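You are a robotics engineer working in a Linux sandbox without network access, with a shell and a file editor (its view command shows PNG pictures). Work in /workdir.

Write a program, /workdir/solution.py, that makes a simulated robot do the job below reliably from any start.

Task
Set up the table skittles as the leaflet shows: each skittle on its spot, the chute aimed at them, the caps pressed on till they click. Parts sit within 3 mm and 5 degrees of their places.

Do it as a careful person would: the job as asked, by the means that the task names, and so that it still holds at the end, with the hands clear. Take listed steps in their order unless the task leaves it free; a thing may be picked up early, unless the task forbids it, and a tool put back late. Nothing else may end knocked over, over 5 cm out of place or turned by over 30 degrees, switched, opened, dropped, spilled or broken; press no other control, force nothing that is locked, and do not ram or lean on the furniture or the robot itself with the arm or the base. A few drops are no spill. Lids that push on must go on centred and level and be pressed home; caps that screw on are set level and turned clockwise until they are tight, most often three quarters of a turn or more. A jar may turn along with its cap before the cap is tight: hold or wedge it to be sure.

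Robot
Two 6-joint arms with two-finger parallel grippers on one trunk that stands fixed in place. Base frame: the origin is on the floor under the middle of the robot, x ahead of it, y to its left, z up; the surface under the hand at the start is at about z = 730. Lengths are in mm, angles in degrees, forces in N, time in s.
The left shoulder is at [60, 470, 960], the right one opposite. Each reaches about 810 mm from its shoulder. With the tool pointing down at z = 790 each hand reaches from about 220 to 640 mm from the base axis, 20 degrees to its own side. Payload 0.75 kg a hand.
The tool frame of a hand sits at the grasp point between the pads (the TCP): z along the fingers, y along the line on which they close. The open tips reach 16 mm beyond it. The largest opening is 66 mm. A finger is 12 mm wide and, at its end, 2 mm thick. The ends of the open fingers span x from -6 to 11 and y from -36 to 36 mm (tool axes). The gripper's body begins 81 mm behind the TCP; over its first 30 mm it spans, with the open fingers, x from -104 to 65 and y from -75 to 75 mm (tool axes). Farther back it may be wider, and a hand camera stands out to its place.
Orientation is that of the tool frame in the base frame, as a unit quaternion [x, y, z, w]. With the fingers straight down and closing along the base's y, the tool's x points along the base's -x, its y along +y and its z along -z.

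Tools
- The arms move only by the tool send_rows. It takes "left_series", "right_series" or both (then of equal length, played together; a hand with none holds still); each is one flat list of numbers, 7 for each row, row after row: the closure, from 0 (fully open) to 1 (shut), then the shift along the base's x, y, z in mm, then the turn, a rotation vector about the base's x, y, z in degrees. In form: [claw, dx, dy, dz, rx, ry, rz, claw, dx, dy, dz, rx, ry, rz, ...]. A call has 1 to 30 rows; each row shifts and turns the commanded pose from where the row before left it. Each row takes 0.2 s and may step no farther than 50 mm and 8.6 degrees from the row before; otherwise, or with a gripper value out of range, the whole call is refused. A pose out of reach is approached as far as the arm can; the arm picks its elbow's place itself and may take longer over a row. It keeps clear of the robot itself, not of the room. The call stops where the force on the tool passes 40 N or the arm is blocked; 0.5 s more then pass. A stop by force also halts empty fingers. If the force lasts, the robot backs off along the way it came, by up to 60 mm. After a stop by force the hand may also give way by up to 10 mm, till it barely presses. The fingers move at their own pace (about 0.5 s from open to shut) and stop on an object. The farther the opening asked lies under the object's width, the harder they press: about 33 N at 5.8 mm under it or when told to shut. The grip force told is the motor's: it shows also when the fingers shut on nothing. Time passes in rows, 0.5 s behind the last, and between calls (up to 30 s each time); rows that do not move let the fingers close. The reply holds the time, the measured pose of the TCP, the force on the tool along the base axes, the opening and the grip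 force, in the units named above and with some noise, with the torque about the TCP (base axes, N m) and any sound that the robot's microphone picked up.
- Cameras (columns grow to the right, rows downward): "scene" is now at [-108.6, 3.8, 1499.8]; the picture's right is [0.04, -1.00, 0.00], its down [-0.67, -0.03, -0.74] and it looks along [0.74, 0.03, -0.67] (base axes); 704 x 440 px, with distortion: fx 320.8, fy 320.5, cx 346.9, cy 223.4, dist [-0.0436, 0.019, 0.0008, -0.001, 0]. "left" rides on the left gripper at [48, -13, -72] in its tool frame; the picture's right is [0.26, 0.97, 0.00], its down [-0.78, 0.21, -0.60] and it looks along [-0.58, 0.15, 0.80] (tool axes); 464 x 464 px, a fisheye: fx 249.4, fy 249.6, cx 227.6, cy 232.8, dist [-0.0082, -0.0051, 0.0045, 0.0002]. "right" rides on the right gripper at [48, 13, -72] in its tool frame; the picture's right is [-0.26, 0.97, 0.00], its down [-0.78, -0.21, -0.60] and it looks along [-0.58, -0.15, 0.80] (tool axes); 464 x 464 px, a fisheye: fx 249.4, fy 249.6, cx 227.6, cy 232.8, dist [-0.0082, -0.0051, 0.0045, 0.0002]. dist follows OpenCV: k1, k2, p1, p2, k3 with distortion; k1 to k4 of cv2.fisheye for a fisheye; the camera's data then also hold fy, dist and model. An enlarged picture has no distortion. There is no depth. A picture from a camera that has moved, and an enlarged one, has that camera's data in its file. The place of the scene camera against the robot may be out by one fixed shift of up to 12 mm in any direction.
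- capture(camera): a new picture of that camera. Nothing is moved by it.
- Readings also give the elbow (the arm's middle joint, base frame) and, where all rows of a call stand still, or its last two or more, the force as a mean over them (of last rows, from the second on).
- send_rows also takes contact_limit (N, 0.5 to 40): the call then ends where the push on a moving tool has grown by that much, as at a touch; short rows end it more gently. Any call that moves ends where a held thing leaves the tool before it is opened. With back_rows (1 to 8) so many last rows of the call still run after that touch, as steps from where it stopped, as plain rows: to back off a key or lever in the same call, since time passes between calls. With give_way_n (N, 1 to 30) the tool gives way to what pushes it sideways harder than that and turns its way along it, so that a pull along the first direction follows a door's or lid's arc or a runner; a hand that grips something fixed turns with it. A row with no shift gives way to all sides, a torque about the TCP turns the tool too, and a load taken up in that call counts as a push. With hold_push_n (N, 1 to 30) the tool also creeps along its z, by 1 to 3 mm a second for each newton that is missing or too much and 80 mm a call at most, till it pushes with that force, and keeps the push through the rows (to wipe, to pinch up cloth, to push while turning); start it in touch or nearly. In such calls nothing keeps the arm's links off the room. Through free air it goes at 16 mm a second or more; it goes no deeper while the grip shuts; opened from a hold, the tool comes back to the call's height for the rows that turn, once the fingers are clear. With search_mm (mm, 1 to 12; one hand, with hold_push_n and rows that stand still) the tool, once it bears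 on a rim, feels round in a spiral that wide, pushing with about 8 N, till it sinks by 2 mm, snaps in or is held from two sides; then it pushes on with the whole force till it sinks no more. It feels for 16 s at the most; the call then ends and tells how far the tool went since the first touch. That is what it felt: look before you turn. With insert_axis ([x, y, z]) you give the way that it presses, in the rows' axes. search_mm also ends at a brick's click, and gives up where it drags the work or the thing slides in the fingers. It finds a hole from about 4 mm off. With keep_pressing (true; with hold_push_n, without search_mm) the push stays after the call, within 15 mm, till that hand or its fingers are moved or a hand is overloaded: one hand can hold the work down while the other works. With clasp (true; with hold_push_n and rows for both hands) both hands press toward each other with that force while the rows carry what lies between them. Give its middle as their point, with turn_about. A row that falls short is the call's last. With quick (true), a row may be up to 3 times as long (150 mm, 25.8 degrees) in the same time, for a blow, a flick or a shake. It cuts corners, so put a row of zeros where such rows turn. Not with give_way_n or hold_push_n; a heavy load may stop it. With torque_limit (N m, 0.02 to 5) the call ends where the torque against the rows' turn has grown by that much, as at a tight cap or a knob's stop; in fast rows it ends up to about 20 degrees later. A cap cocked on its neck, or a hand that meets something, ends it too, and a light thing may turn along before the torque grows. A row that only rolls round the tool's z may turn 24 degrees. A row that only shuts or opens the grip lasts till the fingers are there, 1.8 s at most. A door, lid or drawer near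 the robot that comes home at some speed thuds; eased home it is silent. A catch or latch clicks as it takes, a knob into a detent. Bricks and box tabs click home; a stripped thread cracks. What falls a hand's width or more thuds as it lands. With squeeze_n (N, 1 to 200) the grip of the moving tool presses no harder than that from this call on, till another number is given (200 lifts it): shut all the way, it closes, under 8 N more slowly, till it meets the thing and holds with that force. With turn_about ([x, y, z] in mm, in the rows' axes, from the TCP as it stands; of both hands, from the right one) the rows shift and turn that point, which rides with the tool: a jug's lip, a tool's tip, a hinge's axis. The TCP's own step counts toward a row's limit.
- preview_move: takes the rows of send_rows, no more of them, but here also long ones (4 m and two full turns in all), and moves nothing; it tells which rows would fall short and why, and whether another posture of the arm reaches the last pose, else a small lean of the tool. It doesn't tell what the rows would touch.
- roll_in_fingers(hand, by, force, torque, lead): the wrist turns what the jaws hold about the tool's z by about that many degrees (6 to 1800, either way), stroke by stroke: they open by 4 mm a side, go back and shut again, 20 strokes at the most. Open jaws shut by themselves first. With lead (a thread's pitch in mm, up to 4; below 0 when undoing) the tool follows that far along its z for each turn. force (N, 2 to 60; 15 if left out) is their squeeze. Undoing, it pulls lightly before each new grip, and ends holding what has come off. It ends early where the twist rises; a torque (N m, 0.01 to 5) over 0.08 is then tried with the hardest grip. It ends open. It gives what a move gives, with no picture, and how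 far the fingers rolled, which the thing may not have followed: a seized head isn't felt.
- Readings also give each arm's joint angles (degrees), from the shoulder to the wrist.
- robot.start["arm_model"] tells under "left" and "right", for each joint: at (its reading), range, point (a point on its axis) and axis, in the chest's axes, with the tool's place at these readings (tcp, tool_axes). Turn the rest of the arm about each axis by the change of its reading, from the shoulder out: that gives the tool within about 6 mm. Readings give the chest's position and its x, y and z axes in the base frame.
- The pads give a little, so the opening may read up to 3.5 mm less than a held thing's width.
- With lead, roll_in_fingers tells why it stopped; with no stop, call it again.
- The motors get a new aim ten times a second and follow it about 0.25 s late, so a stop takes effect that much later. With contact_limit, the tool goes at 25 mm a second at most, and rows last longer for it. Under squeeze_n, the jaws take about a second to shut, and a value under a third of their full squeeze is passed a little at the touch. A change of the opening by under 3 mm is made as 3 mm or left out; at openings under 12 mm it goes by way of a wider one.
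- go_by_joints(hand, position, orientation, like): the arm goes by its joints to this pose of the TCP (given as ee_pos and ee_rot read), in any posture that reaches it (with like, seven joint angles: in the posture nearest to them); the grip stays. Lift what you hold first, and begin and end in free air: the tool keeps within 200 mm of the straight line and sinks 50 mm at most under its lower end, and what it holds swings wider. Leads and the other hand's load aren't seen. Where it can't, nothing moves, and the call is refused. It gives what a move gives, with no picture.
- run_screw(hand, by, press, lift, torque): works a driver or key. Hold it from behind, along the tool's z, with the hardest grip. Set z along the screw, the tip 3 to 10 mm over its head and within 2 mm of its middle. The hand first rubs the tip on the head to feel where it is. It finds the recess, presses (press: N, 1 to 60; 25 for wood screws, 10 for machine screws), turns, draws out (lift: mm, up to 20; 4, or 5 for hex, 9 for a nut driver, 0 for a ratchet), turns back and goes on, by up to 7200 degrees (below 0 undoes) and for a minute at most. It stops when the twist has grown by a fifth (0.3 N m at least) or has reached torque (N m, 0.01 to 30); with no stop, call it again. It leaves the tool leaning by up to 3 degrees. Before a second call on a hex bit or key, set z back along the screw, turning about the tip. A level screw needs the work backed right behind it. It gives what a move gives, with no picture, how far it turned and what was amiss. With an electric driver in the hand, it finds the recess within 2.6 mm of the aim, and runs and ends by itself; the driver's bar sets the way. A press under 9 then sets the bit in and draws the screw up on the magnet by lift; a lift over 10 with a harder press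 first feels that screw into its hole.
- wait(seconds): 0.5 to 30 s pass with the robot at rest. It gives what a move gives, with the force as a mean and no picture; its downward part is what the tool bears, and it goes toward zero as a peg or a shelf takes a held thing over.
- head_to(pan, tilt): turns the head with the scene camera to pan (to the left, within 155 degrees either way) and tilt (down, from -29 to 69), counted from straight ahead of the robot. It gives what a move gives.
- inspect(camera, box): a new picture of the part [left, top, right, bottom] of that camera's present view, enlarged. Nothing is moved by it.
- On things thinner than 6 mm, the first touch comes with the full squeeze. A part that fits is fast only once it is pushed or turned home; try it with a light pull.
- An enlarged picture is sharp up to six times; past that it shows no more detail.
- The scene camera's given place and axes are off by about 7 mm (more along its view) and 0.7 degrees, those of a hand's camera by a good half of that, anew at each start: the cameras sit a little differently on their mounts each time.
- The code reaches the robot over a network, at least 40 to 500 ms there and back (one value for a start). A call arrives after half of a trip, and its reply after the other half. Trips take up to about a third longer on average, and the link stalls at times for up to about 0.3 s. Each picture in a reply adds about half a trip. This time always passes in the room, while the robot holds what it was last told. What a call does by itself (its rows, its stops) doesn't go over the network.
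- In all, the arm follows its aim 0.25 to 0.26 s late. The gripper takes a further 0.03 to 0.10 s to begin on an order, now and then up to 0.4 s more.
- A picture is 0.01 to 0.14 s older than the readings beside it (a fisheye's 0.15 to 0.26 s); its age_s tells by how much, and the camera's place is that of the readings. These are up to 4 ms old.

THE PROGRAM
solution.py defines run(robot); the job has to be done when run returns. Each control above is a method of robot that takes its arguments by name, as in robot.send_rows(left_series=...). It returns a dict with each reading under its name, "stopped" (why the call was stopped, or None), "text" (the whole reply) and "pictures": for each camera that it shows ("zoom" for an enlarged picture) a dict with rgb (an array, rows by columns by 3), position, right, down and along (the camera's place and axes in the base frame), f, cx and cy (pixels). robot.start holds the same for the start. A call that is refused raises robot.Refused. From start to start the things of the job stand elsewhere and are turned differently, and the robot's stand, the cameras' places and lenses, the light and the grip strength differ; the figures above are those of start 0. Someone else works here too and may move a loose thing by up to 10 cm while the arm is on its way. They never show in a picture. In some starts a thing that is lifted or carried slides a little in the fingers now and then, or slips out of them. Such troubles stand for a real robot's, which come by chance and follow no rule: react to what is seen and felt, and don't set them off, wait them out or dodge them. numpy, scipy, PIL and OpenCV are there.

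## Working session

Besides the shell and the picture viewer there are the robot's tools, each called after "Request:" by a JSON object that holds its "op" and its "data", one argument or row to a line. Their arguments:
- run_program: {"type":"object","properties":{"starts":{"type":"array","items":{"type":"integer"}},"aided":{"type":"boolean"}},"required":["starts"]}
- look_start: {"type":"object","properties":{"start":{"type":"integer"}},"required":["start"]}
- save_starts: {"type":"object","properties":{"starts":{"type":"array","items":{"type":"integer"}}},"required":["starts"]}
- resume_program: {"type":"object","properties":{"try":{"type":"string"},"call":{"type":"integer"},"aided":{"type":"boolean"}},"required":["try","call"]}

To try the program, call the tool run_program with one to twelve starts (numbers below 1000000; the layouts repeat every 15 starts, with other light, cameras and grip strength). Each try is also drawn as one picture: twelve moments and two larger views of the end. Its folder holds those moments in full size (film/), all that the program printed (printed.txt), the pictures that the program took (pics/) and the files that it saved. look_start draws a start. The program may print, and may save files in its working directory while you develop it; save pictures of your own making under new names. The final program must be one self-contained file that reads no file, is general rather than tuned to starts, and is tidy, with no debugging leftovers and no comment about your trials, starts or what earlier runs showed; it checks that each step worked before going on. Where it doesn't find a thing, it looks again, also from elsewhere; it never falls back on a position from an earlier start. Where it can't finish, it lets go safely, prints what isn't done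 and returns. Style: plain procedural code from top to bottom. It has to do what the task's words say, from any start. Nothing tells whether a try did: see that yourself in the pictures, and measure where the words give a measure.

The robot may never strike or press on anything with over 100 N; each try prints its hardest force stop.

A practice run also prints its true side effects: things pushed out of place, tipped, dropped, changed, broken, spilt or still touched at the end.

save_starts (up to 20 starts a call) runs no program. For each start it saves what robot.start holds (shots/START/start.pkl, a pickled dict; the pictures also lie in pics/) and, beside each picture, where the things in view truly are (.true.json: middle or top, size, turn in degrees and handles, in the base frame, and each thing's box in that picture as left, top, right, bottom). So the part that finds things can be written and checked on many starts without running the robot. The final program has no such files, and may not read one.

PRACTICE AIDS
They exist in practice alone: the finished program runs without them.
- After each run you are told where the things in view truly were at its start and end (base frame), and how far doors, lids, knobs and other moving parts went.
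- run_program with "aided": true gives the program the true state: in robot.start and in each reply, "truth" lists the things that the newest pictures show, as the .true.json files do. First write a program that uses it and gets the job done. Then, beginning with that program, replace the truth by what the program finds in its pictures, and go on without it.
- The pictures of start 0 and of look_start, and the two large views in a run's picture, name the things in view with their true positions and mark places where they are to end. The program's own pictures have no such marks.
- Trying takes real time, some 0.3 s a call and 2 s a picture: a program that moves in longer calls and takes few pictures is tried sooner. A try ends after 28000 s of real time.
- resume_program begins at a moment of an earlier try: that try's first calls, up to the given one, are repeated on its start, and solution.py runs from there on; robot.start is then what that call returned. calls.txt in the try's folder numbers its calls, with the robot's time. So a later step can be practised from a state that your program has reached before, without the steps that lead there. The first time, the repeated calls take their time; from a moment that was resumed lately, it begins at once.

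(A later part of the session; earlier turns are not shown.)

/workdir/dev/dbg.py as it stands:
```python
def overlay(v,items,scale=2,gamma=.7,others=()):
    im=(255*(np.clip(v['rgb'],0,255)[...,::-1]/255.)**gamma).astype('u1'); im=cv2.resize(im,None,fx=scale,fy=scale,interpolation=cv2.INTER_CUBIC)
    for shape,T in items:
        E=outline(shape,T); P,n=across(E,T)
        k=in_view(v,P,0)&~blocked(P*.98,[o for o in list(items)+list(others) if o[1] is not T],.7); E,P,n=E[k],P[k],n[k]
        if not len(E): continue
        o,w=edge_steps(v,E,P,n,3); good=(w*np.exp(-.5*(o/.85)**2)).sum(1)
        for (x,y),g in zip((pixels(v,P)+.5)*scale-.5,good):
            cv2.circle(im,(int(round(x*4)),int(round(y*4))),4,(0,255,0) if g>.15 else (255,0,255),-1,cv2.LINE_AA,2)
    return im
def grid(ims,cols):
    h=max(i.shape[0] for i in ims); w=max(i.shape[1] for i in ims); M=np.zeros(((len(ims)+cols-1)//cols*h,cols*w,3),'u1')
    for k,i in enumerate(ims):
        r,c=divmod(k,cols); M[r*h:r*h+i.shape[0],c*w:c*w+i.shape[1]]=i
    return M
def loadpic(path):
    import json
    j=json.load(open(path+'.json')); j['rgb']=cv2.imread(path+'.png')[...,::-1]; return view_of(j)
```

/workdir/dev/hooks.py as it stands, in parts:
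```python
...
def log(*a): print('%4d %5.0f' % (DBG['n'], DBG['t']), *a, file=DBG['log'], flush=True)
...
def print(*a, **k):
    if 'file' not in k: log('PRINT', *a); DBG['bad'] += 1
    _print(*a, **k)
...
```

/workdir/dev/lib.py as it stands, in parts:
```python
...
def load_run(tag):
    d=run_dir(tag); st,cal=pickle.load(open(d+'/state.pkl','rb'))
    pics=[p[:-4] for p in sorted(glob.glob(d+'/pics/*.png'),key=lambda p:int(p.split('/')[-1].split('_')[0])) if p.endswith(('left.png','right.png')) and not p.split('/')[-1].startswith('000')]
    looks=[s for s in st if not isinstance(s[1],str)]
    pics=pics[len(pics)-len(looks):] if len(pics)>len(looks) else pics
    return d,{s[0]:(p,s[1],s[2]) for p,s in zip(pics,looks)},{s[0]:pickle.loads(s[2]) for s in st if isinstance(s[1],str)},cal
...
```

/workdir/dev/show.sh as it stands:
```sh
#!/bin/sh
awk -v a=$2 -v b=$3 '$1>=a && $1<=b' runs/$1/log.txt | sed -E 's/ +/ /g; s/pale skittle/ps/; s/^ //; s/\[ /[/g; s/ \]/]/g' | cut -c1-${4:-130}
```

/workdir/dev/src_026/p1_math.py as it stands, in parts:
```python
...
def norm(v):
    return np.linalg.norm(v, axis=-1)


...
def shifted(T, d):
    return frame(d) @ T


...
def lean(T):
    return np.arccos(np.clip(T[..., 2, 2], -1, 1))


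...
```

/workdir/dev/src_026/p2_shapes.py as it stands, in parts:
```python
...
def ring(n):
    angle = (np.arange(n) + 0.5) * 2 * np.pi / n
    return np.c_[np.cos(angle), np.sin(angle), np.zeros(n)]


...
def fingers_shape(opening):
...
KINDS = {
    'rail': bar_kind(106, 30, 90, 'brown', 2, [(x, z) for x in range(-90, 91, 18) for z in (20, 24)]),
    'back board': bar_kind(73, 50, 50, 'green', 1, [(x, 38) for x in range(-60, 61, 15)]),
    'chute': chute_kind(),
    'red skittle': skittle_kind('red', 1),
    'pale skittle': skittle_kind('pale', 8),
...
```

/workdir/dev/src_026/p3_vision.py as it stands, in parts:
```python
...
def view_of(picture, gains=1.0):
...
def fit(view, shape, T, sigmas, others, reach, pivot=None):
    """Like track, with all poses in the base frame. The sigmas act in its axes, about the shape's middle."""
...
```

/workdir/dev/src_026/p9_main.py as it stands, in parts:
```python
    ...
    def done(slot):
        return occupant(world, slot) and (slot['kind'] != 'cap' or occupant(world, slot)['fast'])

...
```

View /workdir/v/see.jpg

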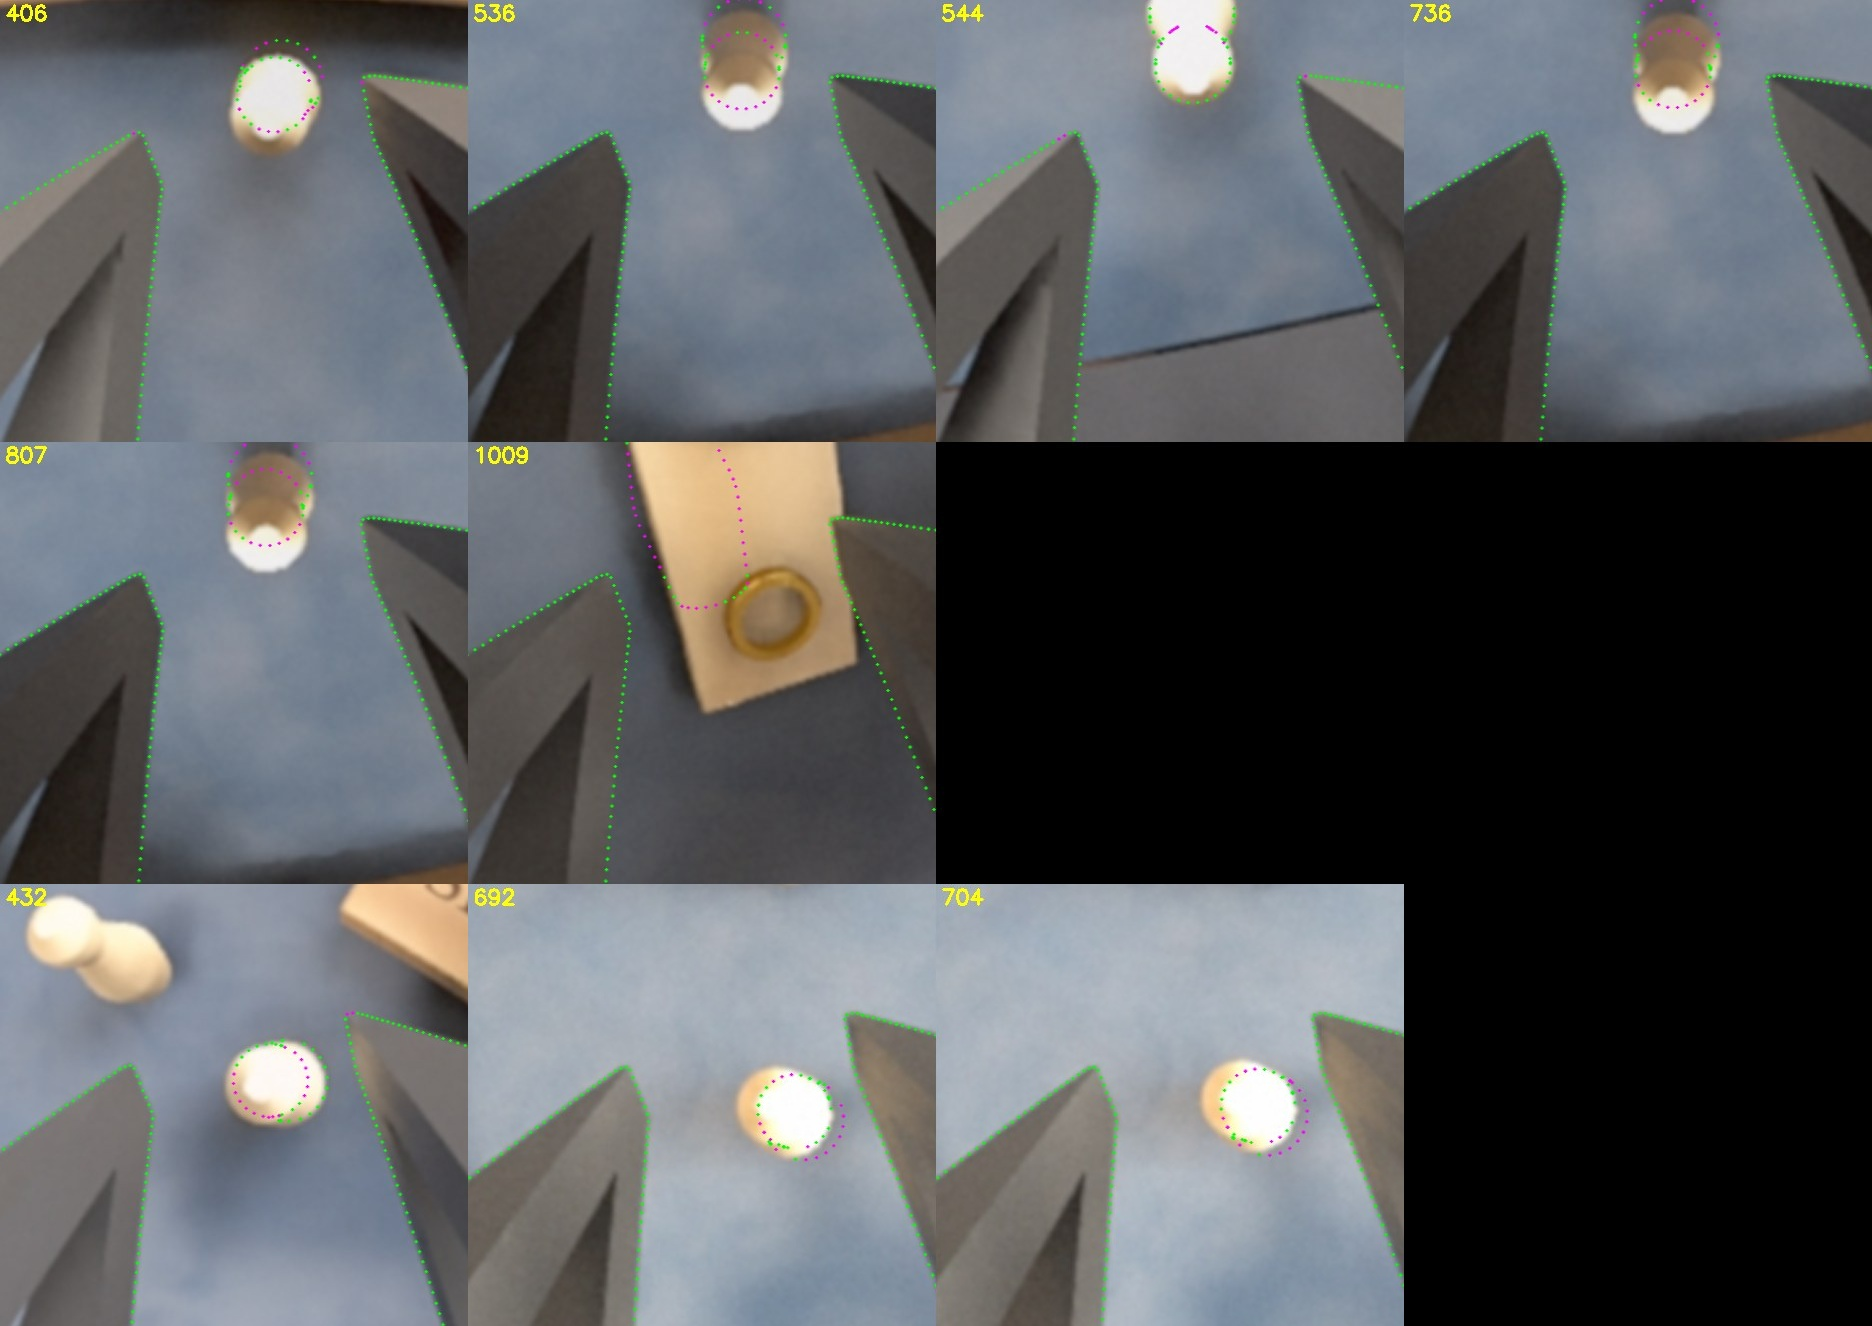

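```bash
cd /workdir && export OMP_NUM_THREADS=1 OPENBLAS_NUM_THREADS=1 && cat dev/lib.py dev/load.py | head -60; cat > dev/t69.py <<'E'
import glob,cv2,numpy as np
for d in sorted(glob.glob('runs/02[67]_*')):
    out=[]
    for cam in ('left','right','zoom'):
        ps=sorted(glob.glob(d+'/pics/*%s.png'%cam))[::6]; H=np.zeros((3,256))
        for p in ps:
            im=cv2.GaussianBlur(cv2.imread(p),(0,0),.6)[...,::-1]
            for c in range(3): H[c]+=np.bincount(im[...,c].ravel(),minlength=256)
        out.append(cam[0]+str([int(200+H[c,200:].argmax()) if H[c,215:].max()>1.5*H[c,200:215].min() and H[c,200:].argmax()>12 else -int(np.flatnonzero(H[c])[-1]) for c in range(3)]))
    print(d[-3:],*out)
E
python dev/t69.py
```

```text
exec(open('dev/load.py').read())
def run_dir(tag): return sorted(glob.glob('runs/'+tag+'*'))[0] if not tag.startswith('runs') else tag
def load_run(tag):
    d=run_dir(tag); st,cal=pickle.load(open(d+'/state.pkl','rb'))
    pics=[p[:-4] for p in sorted(glob.glob(d+'/pics/*.png'),key=lambda p:int(p.split('/')[-1].split('_')[0])) if p.endswith(('left.png','right.png')) and not p.split('/')[-1].startswith('000')]
    looks=[s for s in st if not isinstance(s[1],str)]
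    pics=pics[len(pics)-len(looks):] if len(pics)>len(looks) else pics
    return d,{s[0]:(p,s[1],s[2]) for p,s in zip(pics,looks)},{s[0]:pickle.loads(s[2]) for s in st if isinstance(s[1],str)},cal
def shape_of(n): return BOARD if n=='board' else KINDS[n]['shape']
def scene_views(d):
    z=sorted(glob.glob(d+'/pics/*_zoom.png'),key=lambda p:int(p.split('/')[-1].split('_')[0]))
    return [(a[:-4],b[:-4]) for a,b in zip(z[::2],z[1::2])]
def world_at(tag,n):
    d,looks,worlds,cal=load_run(tag); keys=sorted(worlds); pairs=scene_views(d)[-len(worlds):]
    w=worlds[n]; a,b=pairs[keys.index(n)]
    v=mosaic(loadpic(a),loadpic(b)); v['T']=w['level']@v['T']
    for p in w['parts']:
        if p['slot']: p['slot']=min((s for s in SLOTS if s['kind']==p['kind']),key=lambda s:norm((s['T']-p['slot']['T'])[:3,3]))
    w['clutter'],w['top']=clutter(v,w)
    return v,w,{h:cal[h][2] for h in cal} if cal else None
def show_world(v,w,path='v/see.jpg',scale=1):
    im=overlay(v,[(s,inv(v['T'])@T) for s,T in bodies(w)],scale)
    H=space_of(w)[0]; H=np.clip((H-TABLE)*2.5,0,255).astype('u1')[::-1,::-1]; H=cv2.applyColorMap(H,cv2.COLORMAP_JET)
    H=cv2.resize(H,None,fx=im.shape[1]/H.shape[1],fy=im.shape[1]/H.shape[1],interpolation=cv2.INTER_NEAREST)
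    cv2.imwrite(path,np.vstack([im,H]),[1,85])
import pickle,glob,time,sys,json
for f in sorted(glob.glob('src/p*.py'))+['dev/dbg.py']: exec(compile(open(f).read(),f,'exec'))
np.set_printoptions(suppress=True,linewidth=200,precision=2)
122 l[255, 255, 255] r[-255, 223, -255] z[234, 219, -255]
124 l[255, 255, 255] r[255, 255, 255] z[249, 254, 255]
125 l[255, 238, 238] r[-255, 255, 254] z[-244, 236, 234]
127 l[255, 255, -255] r[255, 255, 255] z[-244, 228, 216]
128 l[255, 255, -255] r[-255, 254, -255] z[237, 219, -229]
129 l[232, 255, 230] r[255, 255, 255] z[250, 228, -252]
131 l[246, 241, 229] r[255, -255, -255] z[-253, 250, 218]
133 l[255, 255, 254] r[255, 255, -255] z[213, -252, -239]
134 l[-254, -255, 255] r[-255, 222, -255] z[-255, -255, 254]
135 l[255, 255, 255] r[-233, -235, -232] z[-235, 224, -203]
136 l[255, 255, 255] r[255, 255, 255] z[-255, 250, 245]
137 l[255, 255, 255] r[248, 244, 223] z[242, 235, -248]
138 l[-255, 246, 229] r[255, 255, 255] z[225, -249, -221]
139 l[255, 255, 255] r[255, 255, 255] z[239, 227, -255]
140 l[255, 255, 255] r[225, -255, 218] z[-243, 234, 230]
141 l[-255, 255, -255] r[-255, 255, 255] z[-249, 239, -232]
142 l[255, 255, 235] r[255, 255, 255] z[-233, -235, 217]
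143 l[255, 255, 255] r[255, 255, 255] z[-226, -224, -206]
144 l[255, -255, -255] r[-255, -255, -255] z[255, 255, 254]
145 l[234, 230, 218] r[255, 255, 255] z[215, -248, 220]
```

```bash
cd /workdir && export OMP_NUM_THREADS=1 OPENBLAS_NUM_THREADS=1 && cat > /tmp/a.py <<'E'
exec(open('dev/lib.py').read())
for tag,n,(x,y) in (('027_start134',536,(235,174)),('027_start134',544,(229,150)),('027_start134',406,(235,165)),('027_start139',432,(240,207)),('026_start129',692,(258,217))):
    d,looks,worlds,cal=load_run(tag); p=looks[n][0]; im=cv2.imread(p+'.png')[...,::-1]
    print(tag,n,'gains',cal['right'][2]['gains'],'raw',im[y-2:y+3,x-2:x+3].reshape(-1,3).mean(0),im[y-2:y+3,x-2:x+3].reshape(-1,3).std(0),'pctl',np.percentile(im.reshape(-1,3),99.95,axis=0))
    print('   col',im[y-4:y+22:2,x].tolist())
E
python /tmp/a.py; grep -n "def loadpic" -A8 dev/dbg.py
```

```text
027_start134 536 gains [0.93 1.   1.04] raw [226.68 224.2  224.36] [1.05 1.02 1.02] pctl [227. 225. 224.]
   col [[226, 224, 223], [227, 225, 225], [226, 223, 224], [227, 225, 224], [218, 217, 218], [105, 107, 113], [96, 100, 110], [93, 101, 112], [93, 103, 114], [94, 103, 117], [94, 104, 118], [96, 105, 119], [94, 103, 117]]
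027_start134 544 gains [0.93 1.   1.04] raw [237.56 235.28 235.12] [0.57 1.   0.71] pctl [239. 237. 236.]
   col [[239, 237, 236], [237, 234, 235], [238, 235, 235], [239, 237, 236], [238, 236, 236], [237, 235, 233], [237, 236, 235], [237, 234, 235], [238, 236, 236], [240, 234, 231], [153, 131, 111], [124, 95, 68], [93, 84, 78]]
027_start134 406 gains [0.93 1.   1.04] raw [222.88 220.56 220.64] [1.21 1.13 1.16] pctl [230. 227. 221.]
   col [[224, 221, 222], [222, 219, 219], [222, 221, 220], [222, 220, 219], [224, 222, 221], [223, 221, 217], [222, 220, 210], [222, 220, 209], [223, 220, 210], [222, 221, 211], [225, 218, 203], [142, 121, 95], [94, 68, 40]]
027_start139 432 gains [0.96 1.   0.99] raw [254.76 246.48 241.48] [0.43 1.14 1.06] pctl [255. 252. 241.]
   col [[254, 246, 242], [255, 248, 244], [254, 245, 241], [255, 246, 241], [255, 247, 238], [255, 247, 227], [255, 244, 211], [252, 230, 187], [183, 153, 112], [144, 118, 92], [89, 83, 82], [62, 70, 83], [62, 70, 86]]
026_start129 692 gains [0.95 1.   1.06] raw [254.08 253.56 253.92] [1.16 1.55 1.23] pctl [255. 255. 255.]
   col [[254, 254, 253], [254, 255, 254], [255, 255, 255], [252, 251, 252], [255, 255, 255], [255, 255, 255], [255, 255, 255], [255, 255, 252], [253, 254, 233], [253, 253, 215], [238, 232, 195], [125, 125, 123], [120, 126, 136]]
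16:def loadpic(path):
17-    import json
18-    j=json.load(open(path+'.json')); j['rgb']=cv2.imread(path+'.png')[...,::-1]; return view_of(j)
```

```bash
cd /workdir && export OMP_NUM_THREADS=1 OPENBLAS_NUM_THREADS=1 && cat > dev/t70.py <<'E'
# sightings of loose skittles: old/new glare handling, single and multi start
exec(open('dev/lib.py').read())
def load_raw(path):
    j=json.load(open(path+'.json')); j['rgb']=cv2.imread(path+'.png')[...,::-1]; return j
def view_new(picture,gains,G):
    view=view_of(picture,1.0); rgb=cv2.GaussianBlur(picture['rgb'].astype(np.float32),(0,0),0.6)
    rgb*=255/np.clip(rgb.max(),210,255)
    view['rgb']=np.where(rgb>G,rgb,np.minimum(rgb*np.float32(gains),G)); return view
rows=[]
for tag in sys.argv[1:]:
  for d in sorted(glob.glob('runs/%s*'%tag)):
    _,looks,worlds,cal=load_run(d); L=open(d+'/log.txt').read().split('\n'); first=0
    for l in L:
        if 'PICK' in l and 'skittle' in l: first=2; hand='left' if ' left ' in l else 'right'; kind='red skittle' if 'red' in l else 'pale skittle'; done=set()
        if 'PICK' in l and 'skittle' not in l or 'fingers' in l or 'PRINT' in l: first=0
        if first and ' fit ' in l and 'skittle' in l and int(l.split()[0]) not in done:
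            n=int(l.split()[0]); done.add(n); p,Tc,items=looks[n]; T0=Tc@items[1][1]; pic=load_raw(p); gains=cal[hand][2]['gains']; shape=KINDS[kind]['shape']
            if lean(T0)>.3: continue
            others=[(fingers_shape(items[0][1]),Tc@items[0][2])]; row=[int(d[-3:]),n]; reach=11 if first==2 else 5; first-=1; Ts=[]
            for G in (None,238):
                GLARE=G or 246
                v={**(view_new(pic,gains,G) if G else view_of(pic,gains)),'T':Tc}
                f=fit(v,shape,T0,(5,5,.7,.3,.3,3),others,reach); row.append(f['share']); Ts.append(f['T'])
            g=max([fit(v,shape,shifted(T0,dd),(5,5,.7,.3,.3,3),others,4) for dd in np.r_[[[0,0,0]],4*ring(6)]],key=lambda f:f['share'])
            row+=[g['share'],norm((Ts[1]-Ts[0])[:2,3]),norm((g['T']-Ts[1])[:2,3]),reach]; rows.append(row)
R=np.array(rows); print(len(R),'mean',R[:,2:5].mean(0),'under .7',(R[:,2:5]<.7).sum(0),'under .8',(R[:,2:5]<.8).sum(0))
print(R[(R[:,2:5].min(1)<.72)|(R[:,5:7].max(1)>1.5)])
E
python dev/t70.py 026 > /tmp/o1 & python dev/t70.py 027 > /tmp/o2; wait; cat /tmp/o1 /tmp/o2
```

```text
279 mean [0.93 0.93 0.94] under .7 [3 3 0] under .8 [4 4 1]
[[129.   692.     0.68   0.68   0.82   0.03   3.67  11.  ]
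 [129.   694.     0.53   0.53   0.97   0.01   2.67   5.  ]
 [129.   704.     0.62   0.63   0.83   0.02   3.56  11.  ]]
394 mean [0.93 0.94 0.94] under .7 [6 0 0] under .8 [12  2  0]
[[134.   406.     0.65   0.74   0.87   0.16   4.71  11.  ]
 [134.   536.     0.53   0.95   0.96   3.88   0.04  11.  ]
 [134.   544.     0.66   0.85   0.86   0.21   0.01  11.  ]
 [134.   736.     0.5    0.95   0.95   4.85   0.04  11.  ]
 [134.   807.     0.5    0.96   0.96   4.85   0.04  11.  ]
 [139.   432.     0.62   0.71   0.85   0.91   0.39  11.  ]]
```

```bash
cd /workdir && export OMP_NUM_THREADS=1 OPENBLAS_NUM_THREADS=1 && dev/show.sh 027_start140 108 128 140 | grep -v "fit rail share 0.[0-3]"; echo ----; dev/show.sh 027_start141 922 962 140 | grep -v "lower 20"; echo ----;  dev/show.sh 027_start145 308 345 150 | grep -v "fit .* share 0.[0-6]"
```

```text
110 340 SURVEY [399.9 -100.7] 90.5 missing [] fallen [] filled 1
110 340 PICK rail right [646.7 -77.4 745.] hold [41.9 0. 30.6] tilt 28 tip 22 q [31. 66. 41. 2. 45. 123.] -> [482.9 10.6 748.] True
112 353 lower 62 miss [-1.8 -2.1 -8.9] rot 0.8 F [2.1 1.1 1.2]
113 353 PRINT the rail is not where it was seen
118 367 SURVEY [399.9 -100.7] 90.5 missing [] fallen [] filled 1
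118 367 PICK rail right [577.8 -88.3 744.7] hold [24.7 0. 29.7] tilt 25 tip 0 q [29. 64. 45. 22. 61. 115.] -> [482.8 10.6 748.] True
120 380 lower 62 miss [-1.2 -1.4 -5.3] rot 0.8 F [-0.2 0.3 1.6]
121 380 fit rail share 0.41 sight 0.62 n 31 [3. -1.3 -0.] [0. 0. 0.]
121 380 fit rail share 0.40 sight 0.54 n 26 [3.1 -1.6 -0.] [0. 0. -0.1]
121 380 PRINT the rail is not where it was seen
126 394 SURVEY [399.9 -100.7] 90.5 missing [] fallen [] filled 1
126 394 PICK rail right [563.6 -29.2 744.7] hold [43.4 0. 24.8] tilt 32 tip -0 q [32. 65. 46. 31. 55. 111.] -> [482.8 10.6 748.] True
128 407 lower 62 miss [-1. -2.2 -5.2] rot 0.8 F [0.2 0.7 0.8]
----
925 2114 SURVEY [415.8 -80.5] -71.4 missing [] fallen [] filled 17
925 2114 PICK ball right [743.8 -403.5 743.8] hold [4.5 -2.2 24.5] tilt 32 tip 12 q [3. 64. 49. 10. 35. 138.] -> [452.2 5.9 750.4] True
927 2128 lower 64 miss [-2. -0.6 -4.1] rot 0.7 F [1.2 -0.7 1.1]
928 2128 fit ball share 1.00 sight 1.00 n 27 [-0. -0.3 0.] [0. 0. 0.]
930 2131 fit ball share 1.00 sight 1.00 n 26 [-0. 0.2 -0.] [-0. 0. 0.]
931 2134 lower 32 miss [-1. 0.5 -1.5] rot 0.3 F [-7.7 -1.6 1.8]
932 2135 fingers 0 26.4 F [-7.8 -0.5 1.5]
934 2137 fit ball share 0.89 sight 0.90 n 32 [0.3 0.3 -0.2] [0. 0.1 0.]
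934 2137 in hand [0.6 -0.1 -0.7] [0.1 -0. 0.] open 26.4
934 2137 PUT q [51. 62. 44. -1. 66. -141.]
934 2137 route (86, 15, array([23.9, 33.9, 67.1, 87.6, 98.3]))
938 2159 lower 15 miss [0.6 -0.4 0.6] rot 0.7 F [-1. -2. 0.8]
939 2159 fit ball share 0.85 sight 0.90 n 31 [0.1 -0. 0.] [-0. 0. -0.]
939 2159 in hand [0.7 -0. -0.7] [0.1 -0. 0.] open 26.4
939 2159 fit board share 0.98 sight 0.18 n 96 [0.6 0.2 0.5] [-0.2 0.1 0.2]
939 2159 seen [0.6 -1. 30.6]
944 2169 fit ball share 0.75 sight 0.90 n 27 [-0. 0.1 -0.5] [0. 0. 0.]
944 2169 fit ball share 0.83 sight 0.76 n 38 [-0.7 0.6 0.8] [0.8 0.5 0.1]
944 2169 in hand [-3.3 -0.9 7.3] [0.9 32.7 0.2] open 26.4
944 2169 fit board share 0.99 sight 0.14 n 77 [0.8 -0.1 0.1] [-0. 0.3 0.2]
944 2169 seen [5. 2.3 -1.1]
944 2169 PRINT the right arm cannot reach there
946 2172 fit ball share 0.87 sight 0.77 n 40 [0. -0. 0.3] [-0. -0. 0.]
946 2172 in hand [-3.3 -0.9 7.] [0.9 32.7 0.2] open 26.4
946 2172 SET
946 2172 route (44, 15, array([46.6, 49.8, 58.3, 61.1, 68.2]))
948 2184 lower 15 miss [-1.4 0.8 2.7] rot 1.2 F [-1.7 -3.1 0.1]
949 2184 fit ball share 0.51 sight 0.75 n 22 [0.1 -0.3 0.1] [-0.1 -0. 0.]
949 2184 fit ball share 0.58 sight 0.81 n 17 [-0.3 -0.1 -0.2] [0. 0.1 -0.2]
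949 2184 in hand [-3.7 -0.9 7.3] [0.9 32.6 0.2] open 26.4
951 2189 lower 7 miss [1.6 1.1 1.1] rot 0.3 F [1.1 2. 1.1]
951 2189 sink [2. 1.]
951 2189 release [2. 1.] F [1.1 2. 1.1]
952 2190 fingers 44 44.5 F [1.1 1.5 0.8]
958 2206 SURVEY [415.8 -80.4] -71.5 missing [] fallen [] filled 17
958 2206 PICK ball right [387.8 -82.7 761.8] hold [6.7 0.8 23.5] tilt 8 tip 2 q [51. 50. 68. -3. 69. -34.] -> [452.2 5.9 750.4] True
960 2216 lower 46 miss [-2.2 -1.4 -3.9] rot 0.8 F [-1.7 -1.8 1.7]
961 2216 fit ball share 1.00 sight 1.00 n 35 [-0.8 -0.3 0.2] [-0. 0. -0.]
----
308 741 fit chute share 0.97 sight 0.76 n 162 [-2.3 0.5 0.] [0.1 -0. -0.2]
308 741 fit chute share 0.97 sight 0.76 n 162 [-1.5 -6.4 0.] [0.1 -0. -0.2]
308 741 fit chute share 0.97 sight 0.76 n 162 [-3.2 7.4 0.] [0.1 -0. -0.2]
309 744 lower 20 miss [-1.5 0. -2.6] rot 0.6 F [-0.5 1. 2.2]
310 744 fit chute share 0.92 sight 0.94 n 188 [-0.1 0. 0.1] [-0.1 0. -0.]
310 744 fit chute share 0.77 sight 0.95 n 159 [0.8 -6.6 0.2] [-0.1 -0. -0.]
310 744 fit chute share 0.71 sight 0.94 n 146 [-0.7 5.9 -0.4] [0. 0. 0.]
311 748 lower 50 miss [-1.3 -0.2 -0.8] rot 0.2 F [-2.1 -0.4 1.3]
312 749 fingers 0 37.8 F [-0.3 -0.9 6.5]
314 751 fit chute share 0.91 sight 1.00 n 171 [-1.9 -2.2 3.3] [-0.6 1.7 -0.5]
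314 751 in hand [-0.9 0.2 -2.3] [1.8 -0.4 0.] open 37.8
314 751 PUT q [-44. 49. 64. -9. 62. 60.]
314 751 route (48, 15, array([30. , 67.6, 87.9, 96.7, 99.8]))
315 755 TEXT ['stopped in row 14 (left hand): the held thing left the tool; the commanded pose is now the measured one'] stopped in row 14 (left hand)
315 755 PRINT the left arm was stopped: stopped in row 14 (left hand): the held thing left the tool; the commanded pose is now the measured one
320 766 SURVEY [409. -90.9] -101.9 missing [] fallen [] filled 6
320 766 PICK ps left [654.3 371.3 766.] hold [5.9 0. 69.6] tilt 17 tip 0 q [-11. 51. 60. 6. 54. 149.] -> [265. 0. 730.] False
322 790 lower 20 miss [-0.9 0.2 -2.4] rot 0.5 F [1.2 0.1 1.3]
323 790 fit ps share 0.99 sight 1.00 n 47 [-2.8 0.1 0.2] [0.1 -0.1 -0.]
324 793 lower 20 miss [-2.3 0.4 -3.5] rot 0.6 F [-1.8 0.8 0.5]
325 793 fit ps share 0.95 sight 1.00 n 44 [-0.2 -0.2 0.2] [0.1 -0. -0.]
326 795 lower 24 miss [1. -0.1 0.4] rot 0.3 F [1.1 0. 1.7]
327 797 fingers 0 13.4 F [-0.9 0.5 4.3]
329 798 fit ps share 0.75 sight 0.77 n 27 [0.4 -0.1 -0.1] [0.3 -0.3 -0.]
329 798 fit ps share 0.75 sight 0.80 n 27 [-0.8 0.4 -0.4] [-1.8 1.3 0.1]
329 798 in hand [-0.6 0.3 -0.] [0.2 0.3 0.1] open 13.4
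329 798 SET
329 798 route (71, 15, array([22.7, 28.7, 43. , 53. , 94.6]))
332 818 lower 15 miss [0.9 0.4 1.7] rot 1.0 F [1.1 -0.4 1.6]
333 818 fit ps share 0.97 sight 0.77 n 35 [-0.2 0.2 -0.] [-0.1 0.4 -0.]
333 818 in hand [-0.8 0.2 -0.1] [0.1 0.3 0.] open 13.4
334 821 lower 20 miss [0. 0.2 -0.2] rot 0.3 F [0.6 -0.1 0.8]
335 822 lower 7 miss [0.3 0.4 0.9] rot 0.4 F [1.3 -0.1 6.8]
335 822 sink [0.7 0.9]
335 822 release [0.7 0.9] F [1.3 -0.1 6.8]
336 824 fingers 34 34.4 F [0.6 -0.2 1.1]
342 836 SURVEY [409. -90.9] -101.9 missing [] fallen [] filled 6
342 836 PICK chute left [748.6 316.1 761.6] hold [-54.8 0. 50.7] tilt 34 tip 30 q [-4. 65. 42. -19. 42. 91.] -> [431.8 17.3 748.] True
344 848 lower 29 miss [-1.6 -0.2 -5.2] rot 0.7 F [2.2 -0.3 1.7]
345 848 fit chute share 0.95 sight 0.76 n 159 [-2.2 0.6 0.1] [-0. -0.1 -0.1]
345 848 fit chute share 0.95 sight 0.76 n 159 [-1.3 -6.3 0.1] [-0. -0.1 -0.1]
345 848 fit chute share 0.95 sight 0.76 n 159 [-3.2 7.5 0.] [-0. -0.1 -0.1]
```

```bash
cd /workdir && export OMP_NUM_THREADS=1 OPENBLAS_NUM_THREADS=1 && awk '$1>=205 && $1<=420' runs/027_start143/log.txt | grep -E "PICK|PRINT|POKE|sink|in hand|seen|TEXT|release|PLACED" | sed -E 's/ +/ /g; s/\[ /[/g; s/ \]/]/g' | cut -c1-125 | awk 'NR<=95'; cat > dev/t71.py <<'E'
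# jumps of the in-hand pose
import sys,glob,re,numpy as np
for d in sorted(sum([glob.glob('runs/%s_*'%t) for t in sys.argv[1:]],[])):
    last=None; fits=[]
    for l in open(d+'/log.txt'):
        if 'PICK' in l: last=np.zeros(6); fits=[]
        if ' fit ' in l and 'fit board' not in l: fits.append((l.split()[0],l.split('fit ')[1].split(' share')[0],*re.findall(r'(?:share|n) ([\d.]+)',l)))
        if ' in hand ' in l:
            h=np.array(re.findall(r'-?\d+\.\d*',l)[:6],float); n=l.split()[0]; f=[x for x in fits if x[0]==n]
            if np.linalg.norm((h-last)[:3])>4 or np.linalg.norm((h-last)[3:])>7: print(d[-3:],n,f[0][1],(h-last).round(0).astype(int),[x[2]+'/'+x[3] for x in f])
            last=h
E
python dev/t71.py 026 027
```

```text
 206 614 in hand [-0. -0.2 -0.2] [0.1 -0.3 0.] open 14.8
 206 614 seen [0.2 -0.2 13.8]
 207 617 sink [2.8 9.5]
 208 617 in hand [-0.1 -0.1 -0.3] [0.1 -0.2 0.] open 14.8
 208 617 seen [2.5 0.6 9.8]
 211 623 in hand [-0.1 -0.1 -0.2] [0.1 -0.4 0.] open 14.8
 211 623 seen [-0. 0.3 12.2]
 212 626 sink [0.3 1.6]
 213 626 in hand [-0.1 -0.1 -0.3] [0.1 -0.3 0.] open 14.8
 213 626 seen [0. 0.1 1.9]
 213 626 release [0.1 1.9] F [0.5 -0.1 1.6]
 216 630 POKE
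 221 642 sink [1.5 1.9]
 223 644 TEXT ['heard: snap'] None
 225 647 PLACED cap [0.2 -0.3 0.] yaw 0.0
 230 661 PICK cap right [359.4 -353.2 739.2] hold [6.8 0. 18.9] tilt 17 tip 0 q [8. 24. 129. 37. 31. 51.] -> [562.7 -295.4 77
 239 682 in hand [-0.3 -0.1 -1.2] [-0. -0.1 -0.] open 14.8
 242 691 in hand [-0.3 -0.1 -1.2] [-0.3 -0.2 -0.] open 14.8
 242 691 seen [-1.2 -0.4 35.]
 246 700 in hand [-0.2 -0. -1.2] [0. -0.1 0.] open 14.8
 246 700 seen [-0.3 0.1 13.3]
 247 703 sink [1. 7.8]
 248 703 in hand [-0.1 -0.1 -1.3] [0.2 -0.1 0.] open 14.8
 248 703 seen [0.6 0.3 7.9]
 251 709 in hand [-0.2 -0. -1.3] [0.1 -0.3 0.] open 14.8
 251 709 seen [-0.3 0.2 13.]
 252 712 sink [1.2 7.8]
 253 712 in hand [-0.2 -0.1 -1.4] [0.1 -0.2 0.] open 14.8
 253 712 seen [0.7 0.4 8.]
 257 721 in hand [-0.3 -0.1 -1.4] [0.1 -0.2 0.] open 14.8
 257 721 seen [-0.8 1.1 14.]
 258 723 sink [0.9 9.2]
 259 723 in hand [-0.3 -0.1 -1.4] [0.1 -0.3 0.] open 14.8
 259 723 seen [-1.6 2.2 8.4]
 261 727 in hand [-0.2 -0. -1.3] [0.1 -0.1 0.] open 14.8
 261 727 seen [0.9 -2.3 14.8]
 262 730 sink [2.1 8.7]
 263 730 in hand [-0.2 -0. -1.4] [0.2 -0.2 0.] open 14.8
 263 730 seen [1.6 -2.3 8.9]
 266 736 in hand [-0.2 -0.1 -1.4] [0.2 -0.2 0.] open 14.8
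 266 736 seen [1.9 1.7 13.7]
 267 738 sink [1.7 8.5]
 268 738 in hand [-0.2 -0.1 -1.4] [0.2 -0.3 0.] open 14.8
 268 738 seen [1.7 3.3 8.6]
 272 748 in hand [-0.3 0. -1.3] [-0.2 -0.3 -0.] open 14.8
 272 748 seen [-2.1 -1.5 12.4]
 274 751 in hand [-0.3 0. -1.3] [0. -0.4 0.] open 14.8
 274 751 seen [-1.3 -0.7 13.9]
 275 754 sink [1.2 8.9]
 276 754 in hand [-0.3 -0.1 -1.4] [0. -0.4 0.] open 14.8
 276 754 seen [-3.3 1.2 8.6]
 279 760 in hand [-0.2 -0.1 -1.4] [0.2 -0.3 0.] open 14.8
 279 760 seen [2. -1.6 13.9]
 280 763 sink [1.1 8.5]
 281 763 in hand [-0.2 -0.1 -1.5] [0.2 -0.2 0.] open 14.8
 281 763 seen [1.6 -1.8 8.8]
 285 772 in hand [-0.3 -0.1 -1.5] [-0. -0.3 -0.] open 14.8
 285 772 seen [-0.4 2.1 14.2]
 286 775 sink [2.1 8.9]
 287 775 in hand [-0.3 -0.1 -1.5] [0.2 -0.3 0.] open 14.8
 287 775 seen [0.7 3.7 9.1]
 290 781 in hand [-0.3 -0. -1.4] [-0.2 -0.2 -0.] open 14.8
 290 781 seen [-2.2 -3.4 11.7]
 291 784 sink [1.2 8.5]
 292 784 in hand [-0.2 0.1 -1.5] [-0.1 0.2 -0.] open 14.8
 292 784 seen [0.1 -3.2 9.5]
 294 787 in hand [-0.4 -0.2 -1.4] [0.2 -0.3 0.] open 14.8
 294 787 seen [3.4 1.4 12.4]
 295 790 sink [1. 8.2]
 296 790 in hand [-0.3 -0.2 -1.5] [0.1 -0.2 0.] open 14.8
 296 790 seen [3.2 2.5 8.5]
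 298 793 in hand [-0.4 -0.1 -1.5] [-0.1 -0.4 -0.] open 14.8
 298 793 seen [-4.3 1.1 13.8]
 300 797 in hand [-0.4 -0.1 -1.5] [-0. -0.3 -0.] open 14.8
 300 797 seen [-3.7 1.7 12.6]
 301 799 sink [1.8 8.4]
 302 799 in hand [-0.3 -0.1 -1.5] [0. -0.3 -0.] open 14.8
 302 799 seen [-2. 2.3 8.4]
 302 799 PRINT the cap does not find its pins
 304 802 in hand [-0.4 -0.1 -1.3] [-0.3 -0.3 -0.] open 14.8
 307 816 in hand [-0.4 0. -0.7] [-0. -0.5 -0.] open 14.8
 310 823 sink [3.5 1.3]
 310 823 release [3.5 1.3] F [0.6 -1.1 6.9]
 317 839 PICK cap right [492.2 -531.9 739.2] hold [6.8 0. 18.9] tilt 17 tip 0 q [-9. 46. 83. 1. 67. -10.] -> [562.7 -295.4 77
 325 857 in hand [-0.4 -0.1 -0.4] [-0.2 -0.2 -0.] open 14.8
 328 868 in hand [-0.3 -0. -0.4] [-0.3 -0.2 -0.] open 14.8
 328 868 seen [-0.5 -0.2 38.1]
 332 876 in hand [-0.3 0.1 -0.6] [0. -0.2 0.] open 14.8
 332 876 seen [-0.3 0.3 14.4]
 333 879 sink [2.5 9.3]
 334 879 in hand [-0.2 -0. -0.6] [0.1 -0.3 0.] open 14.8
 334 879 seen [0.8 2. 9.5]
 336 882 in hand [-0.3 -0. -0.6] [0.1 -0.4 0.] open 14.8
 336 882 seen [0.5 0.3 13.7]
 337 885 sink [0.6 2.6]
124 331 chute [ 2  1 -2  7  1  0] ['0.95/186']
125 90 rail [ 1  0 -6  0  2 -1] ['0.88/76']
127 321 chute [ 1  0 -5  0  0  0] ['0.98/156']
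129 572 pale skittle [ 3  2 -5  2 -1  0] ['0.82/49', '0.91/58']
131 115 rail [-2  0 -4  0  0  1] ['0.94/61']
133 340 chute [ 2  0 -4  3  0 -1] ['0.99/145']
133 799 pale skittle [ 3  1 -6  0  0  0] ['0.83/41', '0.92/52']
134 772 pale skittle [ 2  1 -3  0 -7  0] ['0.54/33', '0.85/51']
134 948 pale skittle [-4  0 11  0  4  0] ['0.50/22', '0.72/41']
134 959 pale skittle [ 2  0 -7  0  1  0] ['0.63/39', '0.79/48']
135 351 chute [ 2  0 -4 -2  0  0] ['1.00/154']
138 122 rail [-3  0  4  2 -1  0] ['0.95/98']
138 710 pale skittle [ 2  1 -4  1  1  0] ['0.71/22', '0.84/26']
140 411 chute [ 4  0 14  1  0  0] ['0.23/44', '0.56/102', '0.96/183']
141 84 rail [ 3  0 -8  1  2  0] ['0.94/75']
141 87 rail [-3 -1  4 -1 -2 -1] ['0.84/67', '1.00/83']
141 944 ball [-4 -1  8  1 33  0] ['0.75/27', '0.83/38']
142 619 red skittle [ 3  0 -5  0  1  0] ['0.96/30']
144 86 rail [-2  0 -5  1  1  0] ['0.98/96']
144 117 rail [ 1  0 -6  0  1  0] ['1.00/50']
144 355 chute [ 1  0 -4 -1  1  0] ['0.96/119']
```

```bash
cd /workdir && export OMP_NUM_THREADS=1 OPENBLAS_NUM_THREADS=1 && cat > dev/t72.py <<'E'
# threading: at which try of the spiral the pins were found, and where the part was seen just before
import sys,glob,re,numpy as np,collections
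np.set_printoptions(precision=1,suppress=True,linewidth=150)
E={'rail':40,'cap':10,'chute':30,'back':30}; C=collections.defaultdict(list); P=[]
for d in sorted(sum([glob.glob('runs/%s_*'%t) for t in sys.argv[1:]],[])):
    on=False; L=open(d+'/log.txt').read().split('\n')
    for i,l in enumerate(L):
        if 'PICK' in l: kind=l.split()[3]; on=False
        if 'PUT q' in l and kind in E: on=True; k=0; tr=[]
        if on and ' seen ' in l and 'PRINT' not in l: seen=np.array(re.findall(r'-?\d+\.\d*',l),float)
        if on and ' sink ' in l:
            after=np.array(re.findall(r'-?\d+\.\d*',next(m for m in L[i:] if ' seen [' in m)),float)
            ok=after[2]<E[kind]-4.5; tr.append((seen,after))
            if kind=='cap': P.append([*seen[:2],*after,ok])
            if ok:
                C[kind].append(k); on=False
                if k>=3: print(d[-3:],l.split()[0],kind,k,'ok from',seen[:2],'at',after,'| stalls',*[a for s,a in tr[:min(k,4)]])
            k+=1
        if on and 'PRINT' in l: C[kind].append(11); on=False
for k in C: print(k,np.bincount(C[k]))
P=np.array(P); r=np.hypot(P[:,0],P[:,1])
for lo,hi in((0,.4),(.4,.7),(.7,1),(1,1.5),(1.5,2),(2,3),(3,9)): m=(r>=lo)&(r<hi); print(lo,hi,m.sum(),P[m,5].mean().round(2))
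print('threaded at',P[P[:,5]>0,2:4].mean(0),P[P[:,5]>0,2:4].std(0))
E
python dev/t72.py 026 027; grep -B14 "does not click" runs/027_start136/log.txt | sed -E 's/ +/ /g' | cut -c1-130
```

```text
125 321 cap 3 ok from [ 0.4 -2.3] at [ 0.3 -0.6  3.7] | stalls [0.5 0.4 8.6] [0.4 0.  7.7] [0.2 2.5 9.6]
137 306 cap 3 ok from [ 0.5 -1.5] at [ 0.  -0.3  1. ] | stalls [1.3 0.7 7.3] [1.  1.  7.2] [0.6 3.  8.2]
140 185 rail 5 ok from [-3.1 -0.9] at [ 0.3  0.1 33.3] | stalls [ 0.7  0.4 37.7] [-0.1  0.6 38.4] [ 0.8  1.9 40. ] [ 2.6 -0.7 39.8]
141 117 rail 3 ok from [ 0.1 -1.5] at [-0.  -2.4 32. ] | stalls [-0.   0.9 38.3] [ 2.5  1.4 38.7] [-0.3  1.6 38.5]
143 118 rail 3 ok from [-0.1 -2.1] at [ 0.4 -1.7 32.6] | stalls [ 1.  -1.  36.7] [ 0.8  1.5 38.4] [ 1.1  2.4 38.5]
rail [28  9  0  2  0  1]
cap [58 16  4  2  0  0  0  0  0  0  0  1]
back [20]
chute [20  0  0  0  0  0  0  0  0  0  0  2]
0 0.4 32 0.69
0.4 0.7 38 0.74
0.7 1 34 0.68
1 1.5 7 0.57
1.5 2 2 1.0
2 3 5 0.2
3 9 3 0.0
threaded at [-0.1 -0.1] [0.3 0.4]
 269 691 lower 20 miss [-0.1 0.6 0.2] rot 0.1 F [1.6 0.9 0.8]
 270 693 lower 7 miss [-0.1 0.7 1.7] rot 0.2 F [-0.3 0.3 4.7]
 271 695 lower 2 miss [-0.1 0.7 3.5] rot 0.3 F [-2.6 -1. 6. ]
 271 695 sink [0.7 1.5]
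 272 696 bear [ 0. 0. -6.] miss [0.4 0.9 1.1] at [0.8 1.6 1.2] F [-3.2 -0.4 11.5]
 273 697 bear [-0.2 0.2 -9.5] miss [-0.3 1.7 0.7] at [-0.1 2.5 0.4] F [-2. 0.6 15. ]
 274 698 bear [ 0. 0.7 -13. ] miss [-0.5 1.8 1.5] at [-0.3 2.6 0.4] F [-4.8 -1.6 16. ]
 275 699 bear [ -0.7 0.5 -16.5] miss [-0.5 1.8 1.3] at [-0.3 2.6 0.2] F [ 2.7 1.5 20.1]
 276 700 bear [ 0.9 1.2 -20. ] miss [-0.7 1.7 1.5] at [-0.4 2.4 0.2] F [-6.8 -0.8 19.4]
 277 701 bear [ -0.3 1.3 -23.5] miss [-0.5 1.7 1.2] at [-0.2 2.3 -0. ] F [ 1.7 1.8 26.8]
 278 702 bear [ 1. 2.1 -27. ] miss [-0.5 1.7 1.5] at [-0.2 2.3 -0. ] F [-3. 1. 25.8]
 279 703 bear [ 0.8 2.7 -30.5] miss [-0.5 1.7 1.5] at [-0.2 2.3 -0. ] F [-6.2 -1.6 28.6]
 280 705 bear [ -0.2 2.5 -34. ] miss [-0.3 1.5 1.1] at [ 0.1 2.2 -0.4] F [ 4.9 1.9 36.4]
 281 706 bear [0. 0. 0.] miss [-0.5 0.6 1.6] at [-0.2 1.3 1.2] F [-4.7 -1.1 11.5]
 282 708 PRINT the cap does not click
```

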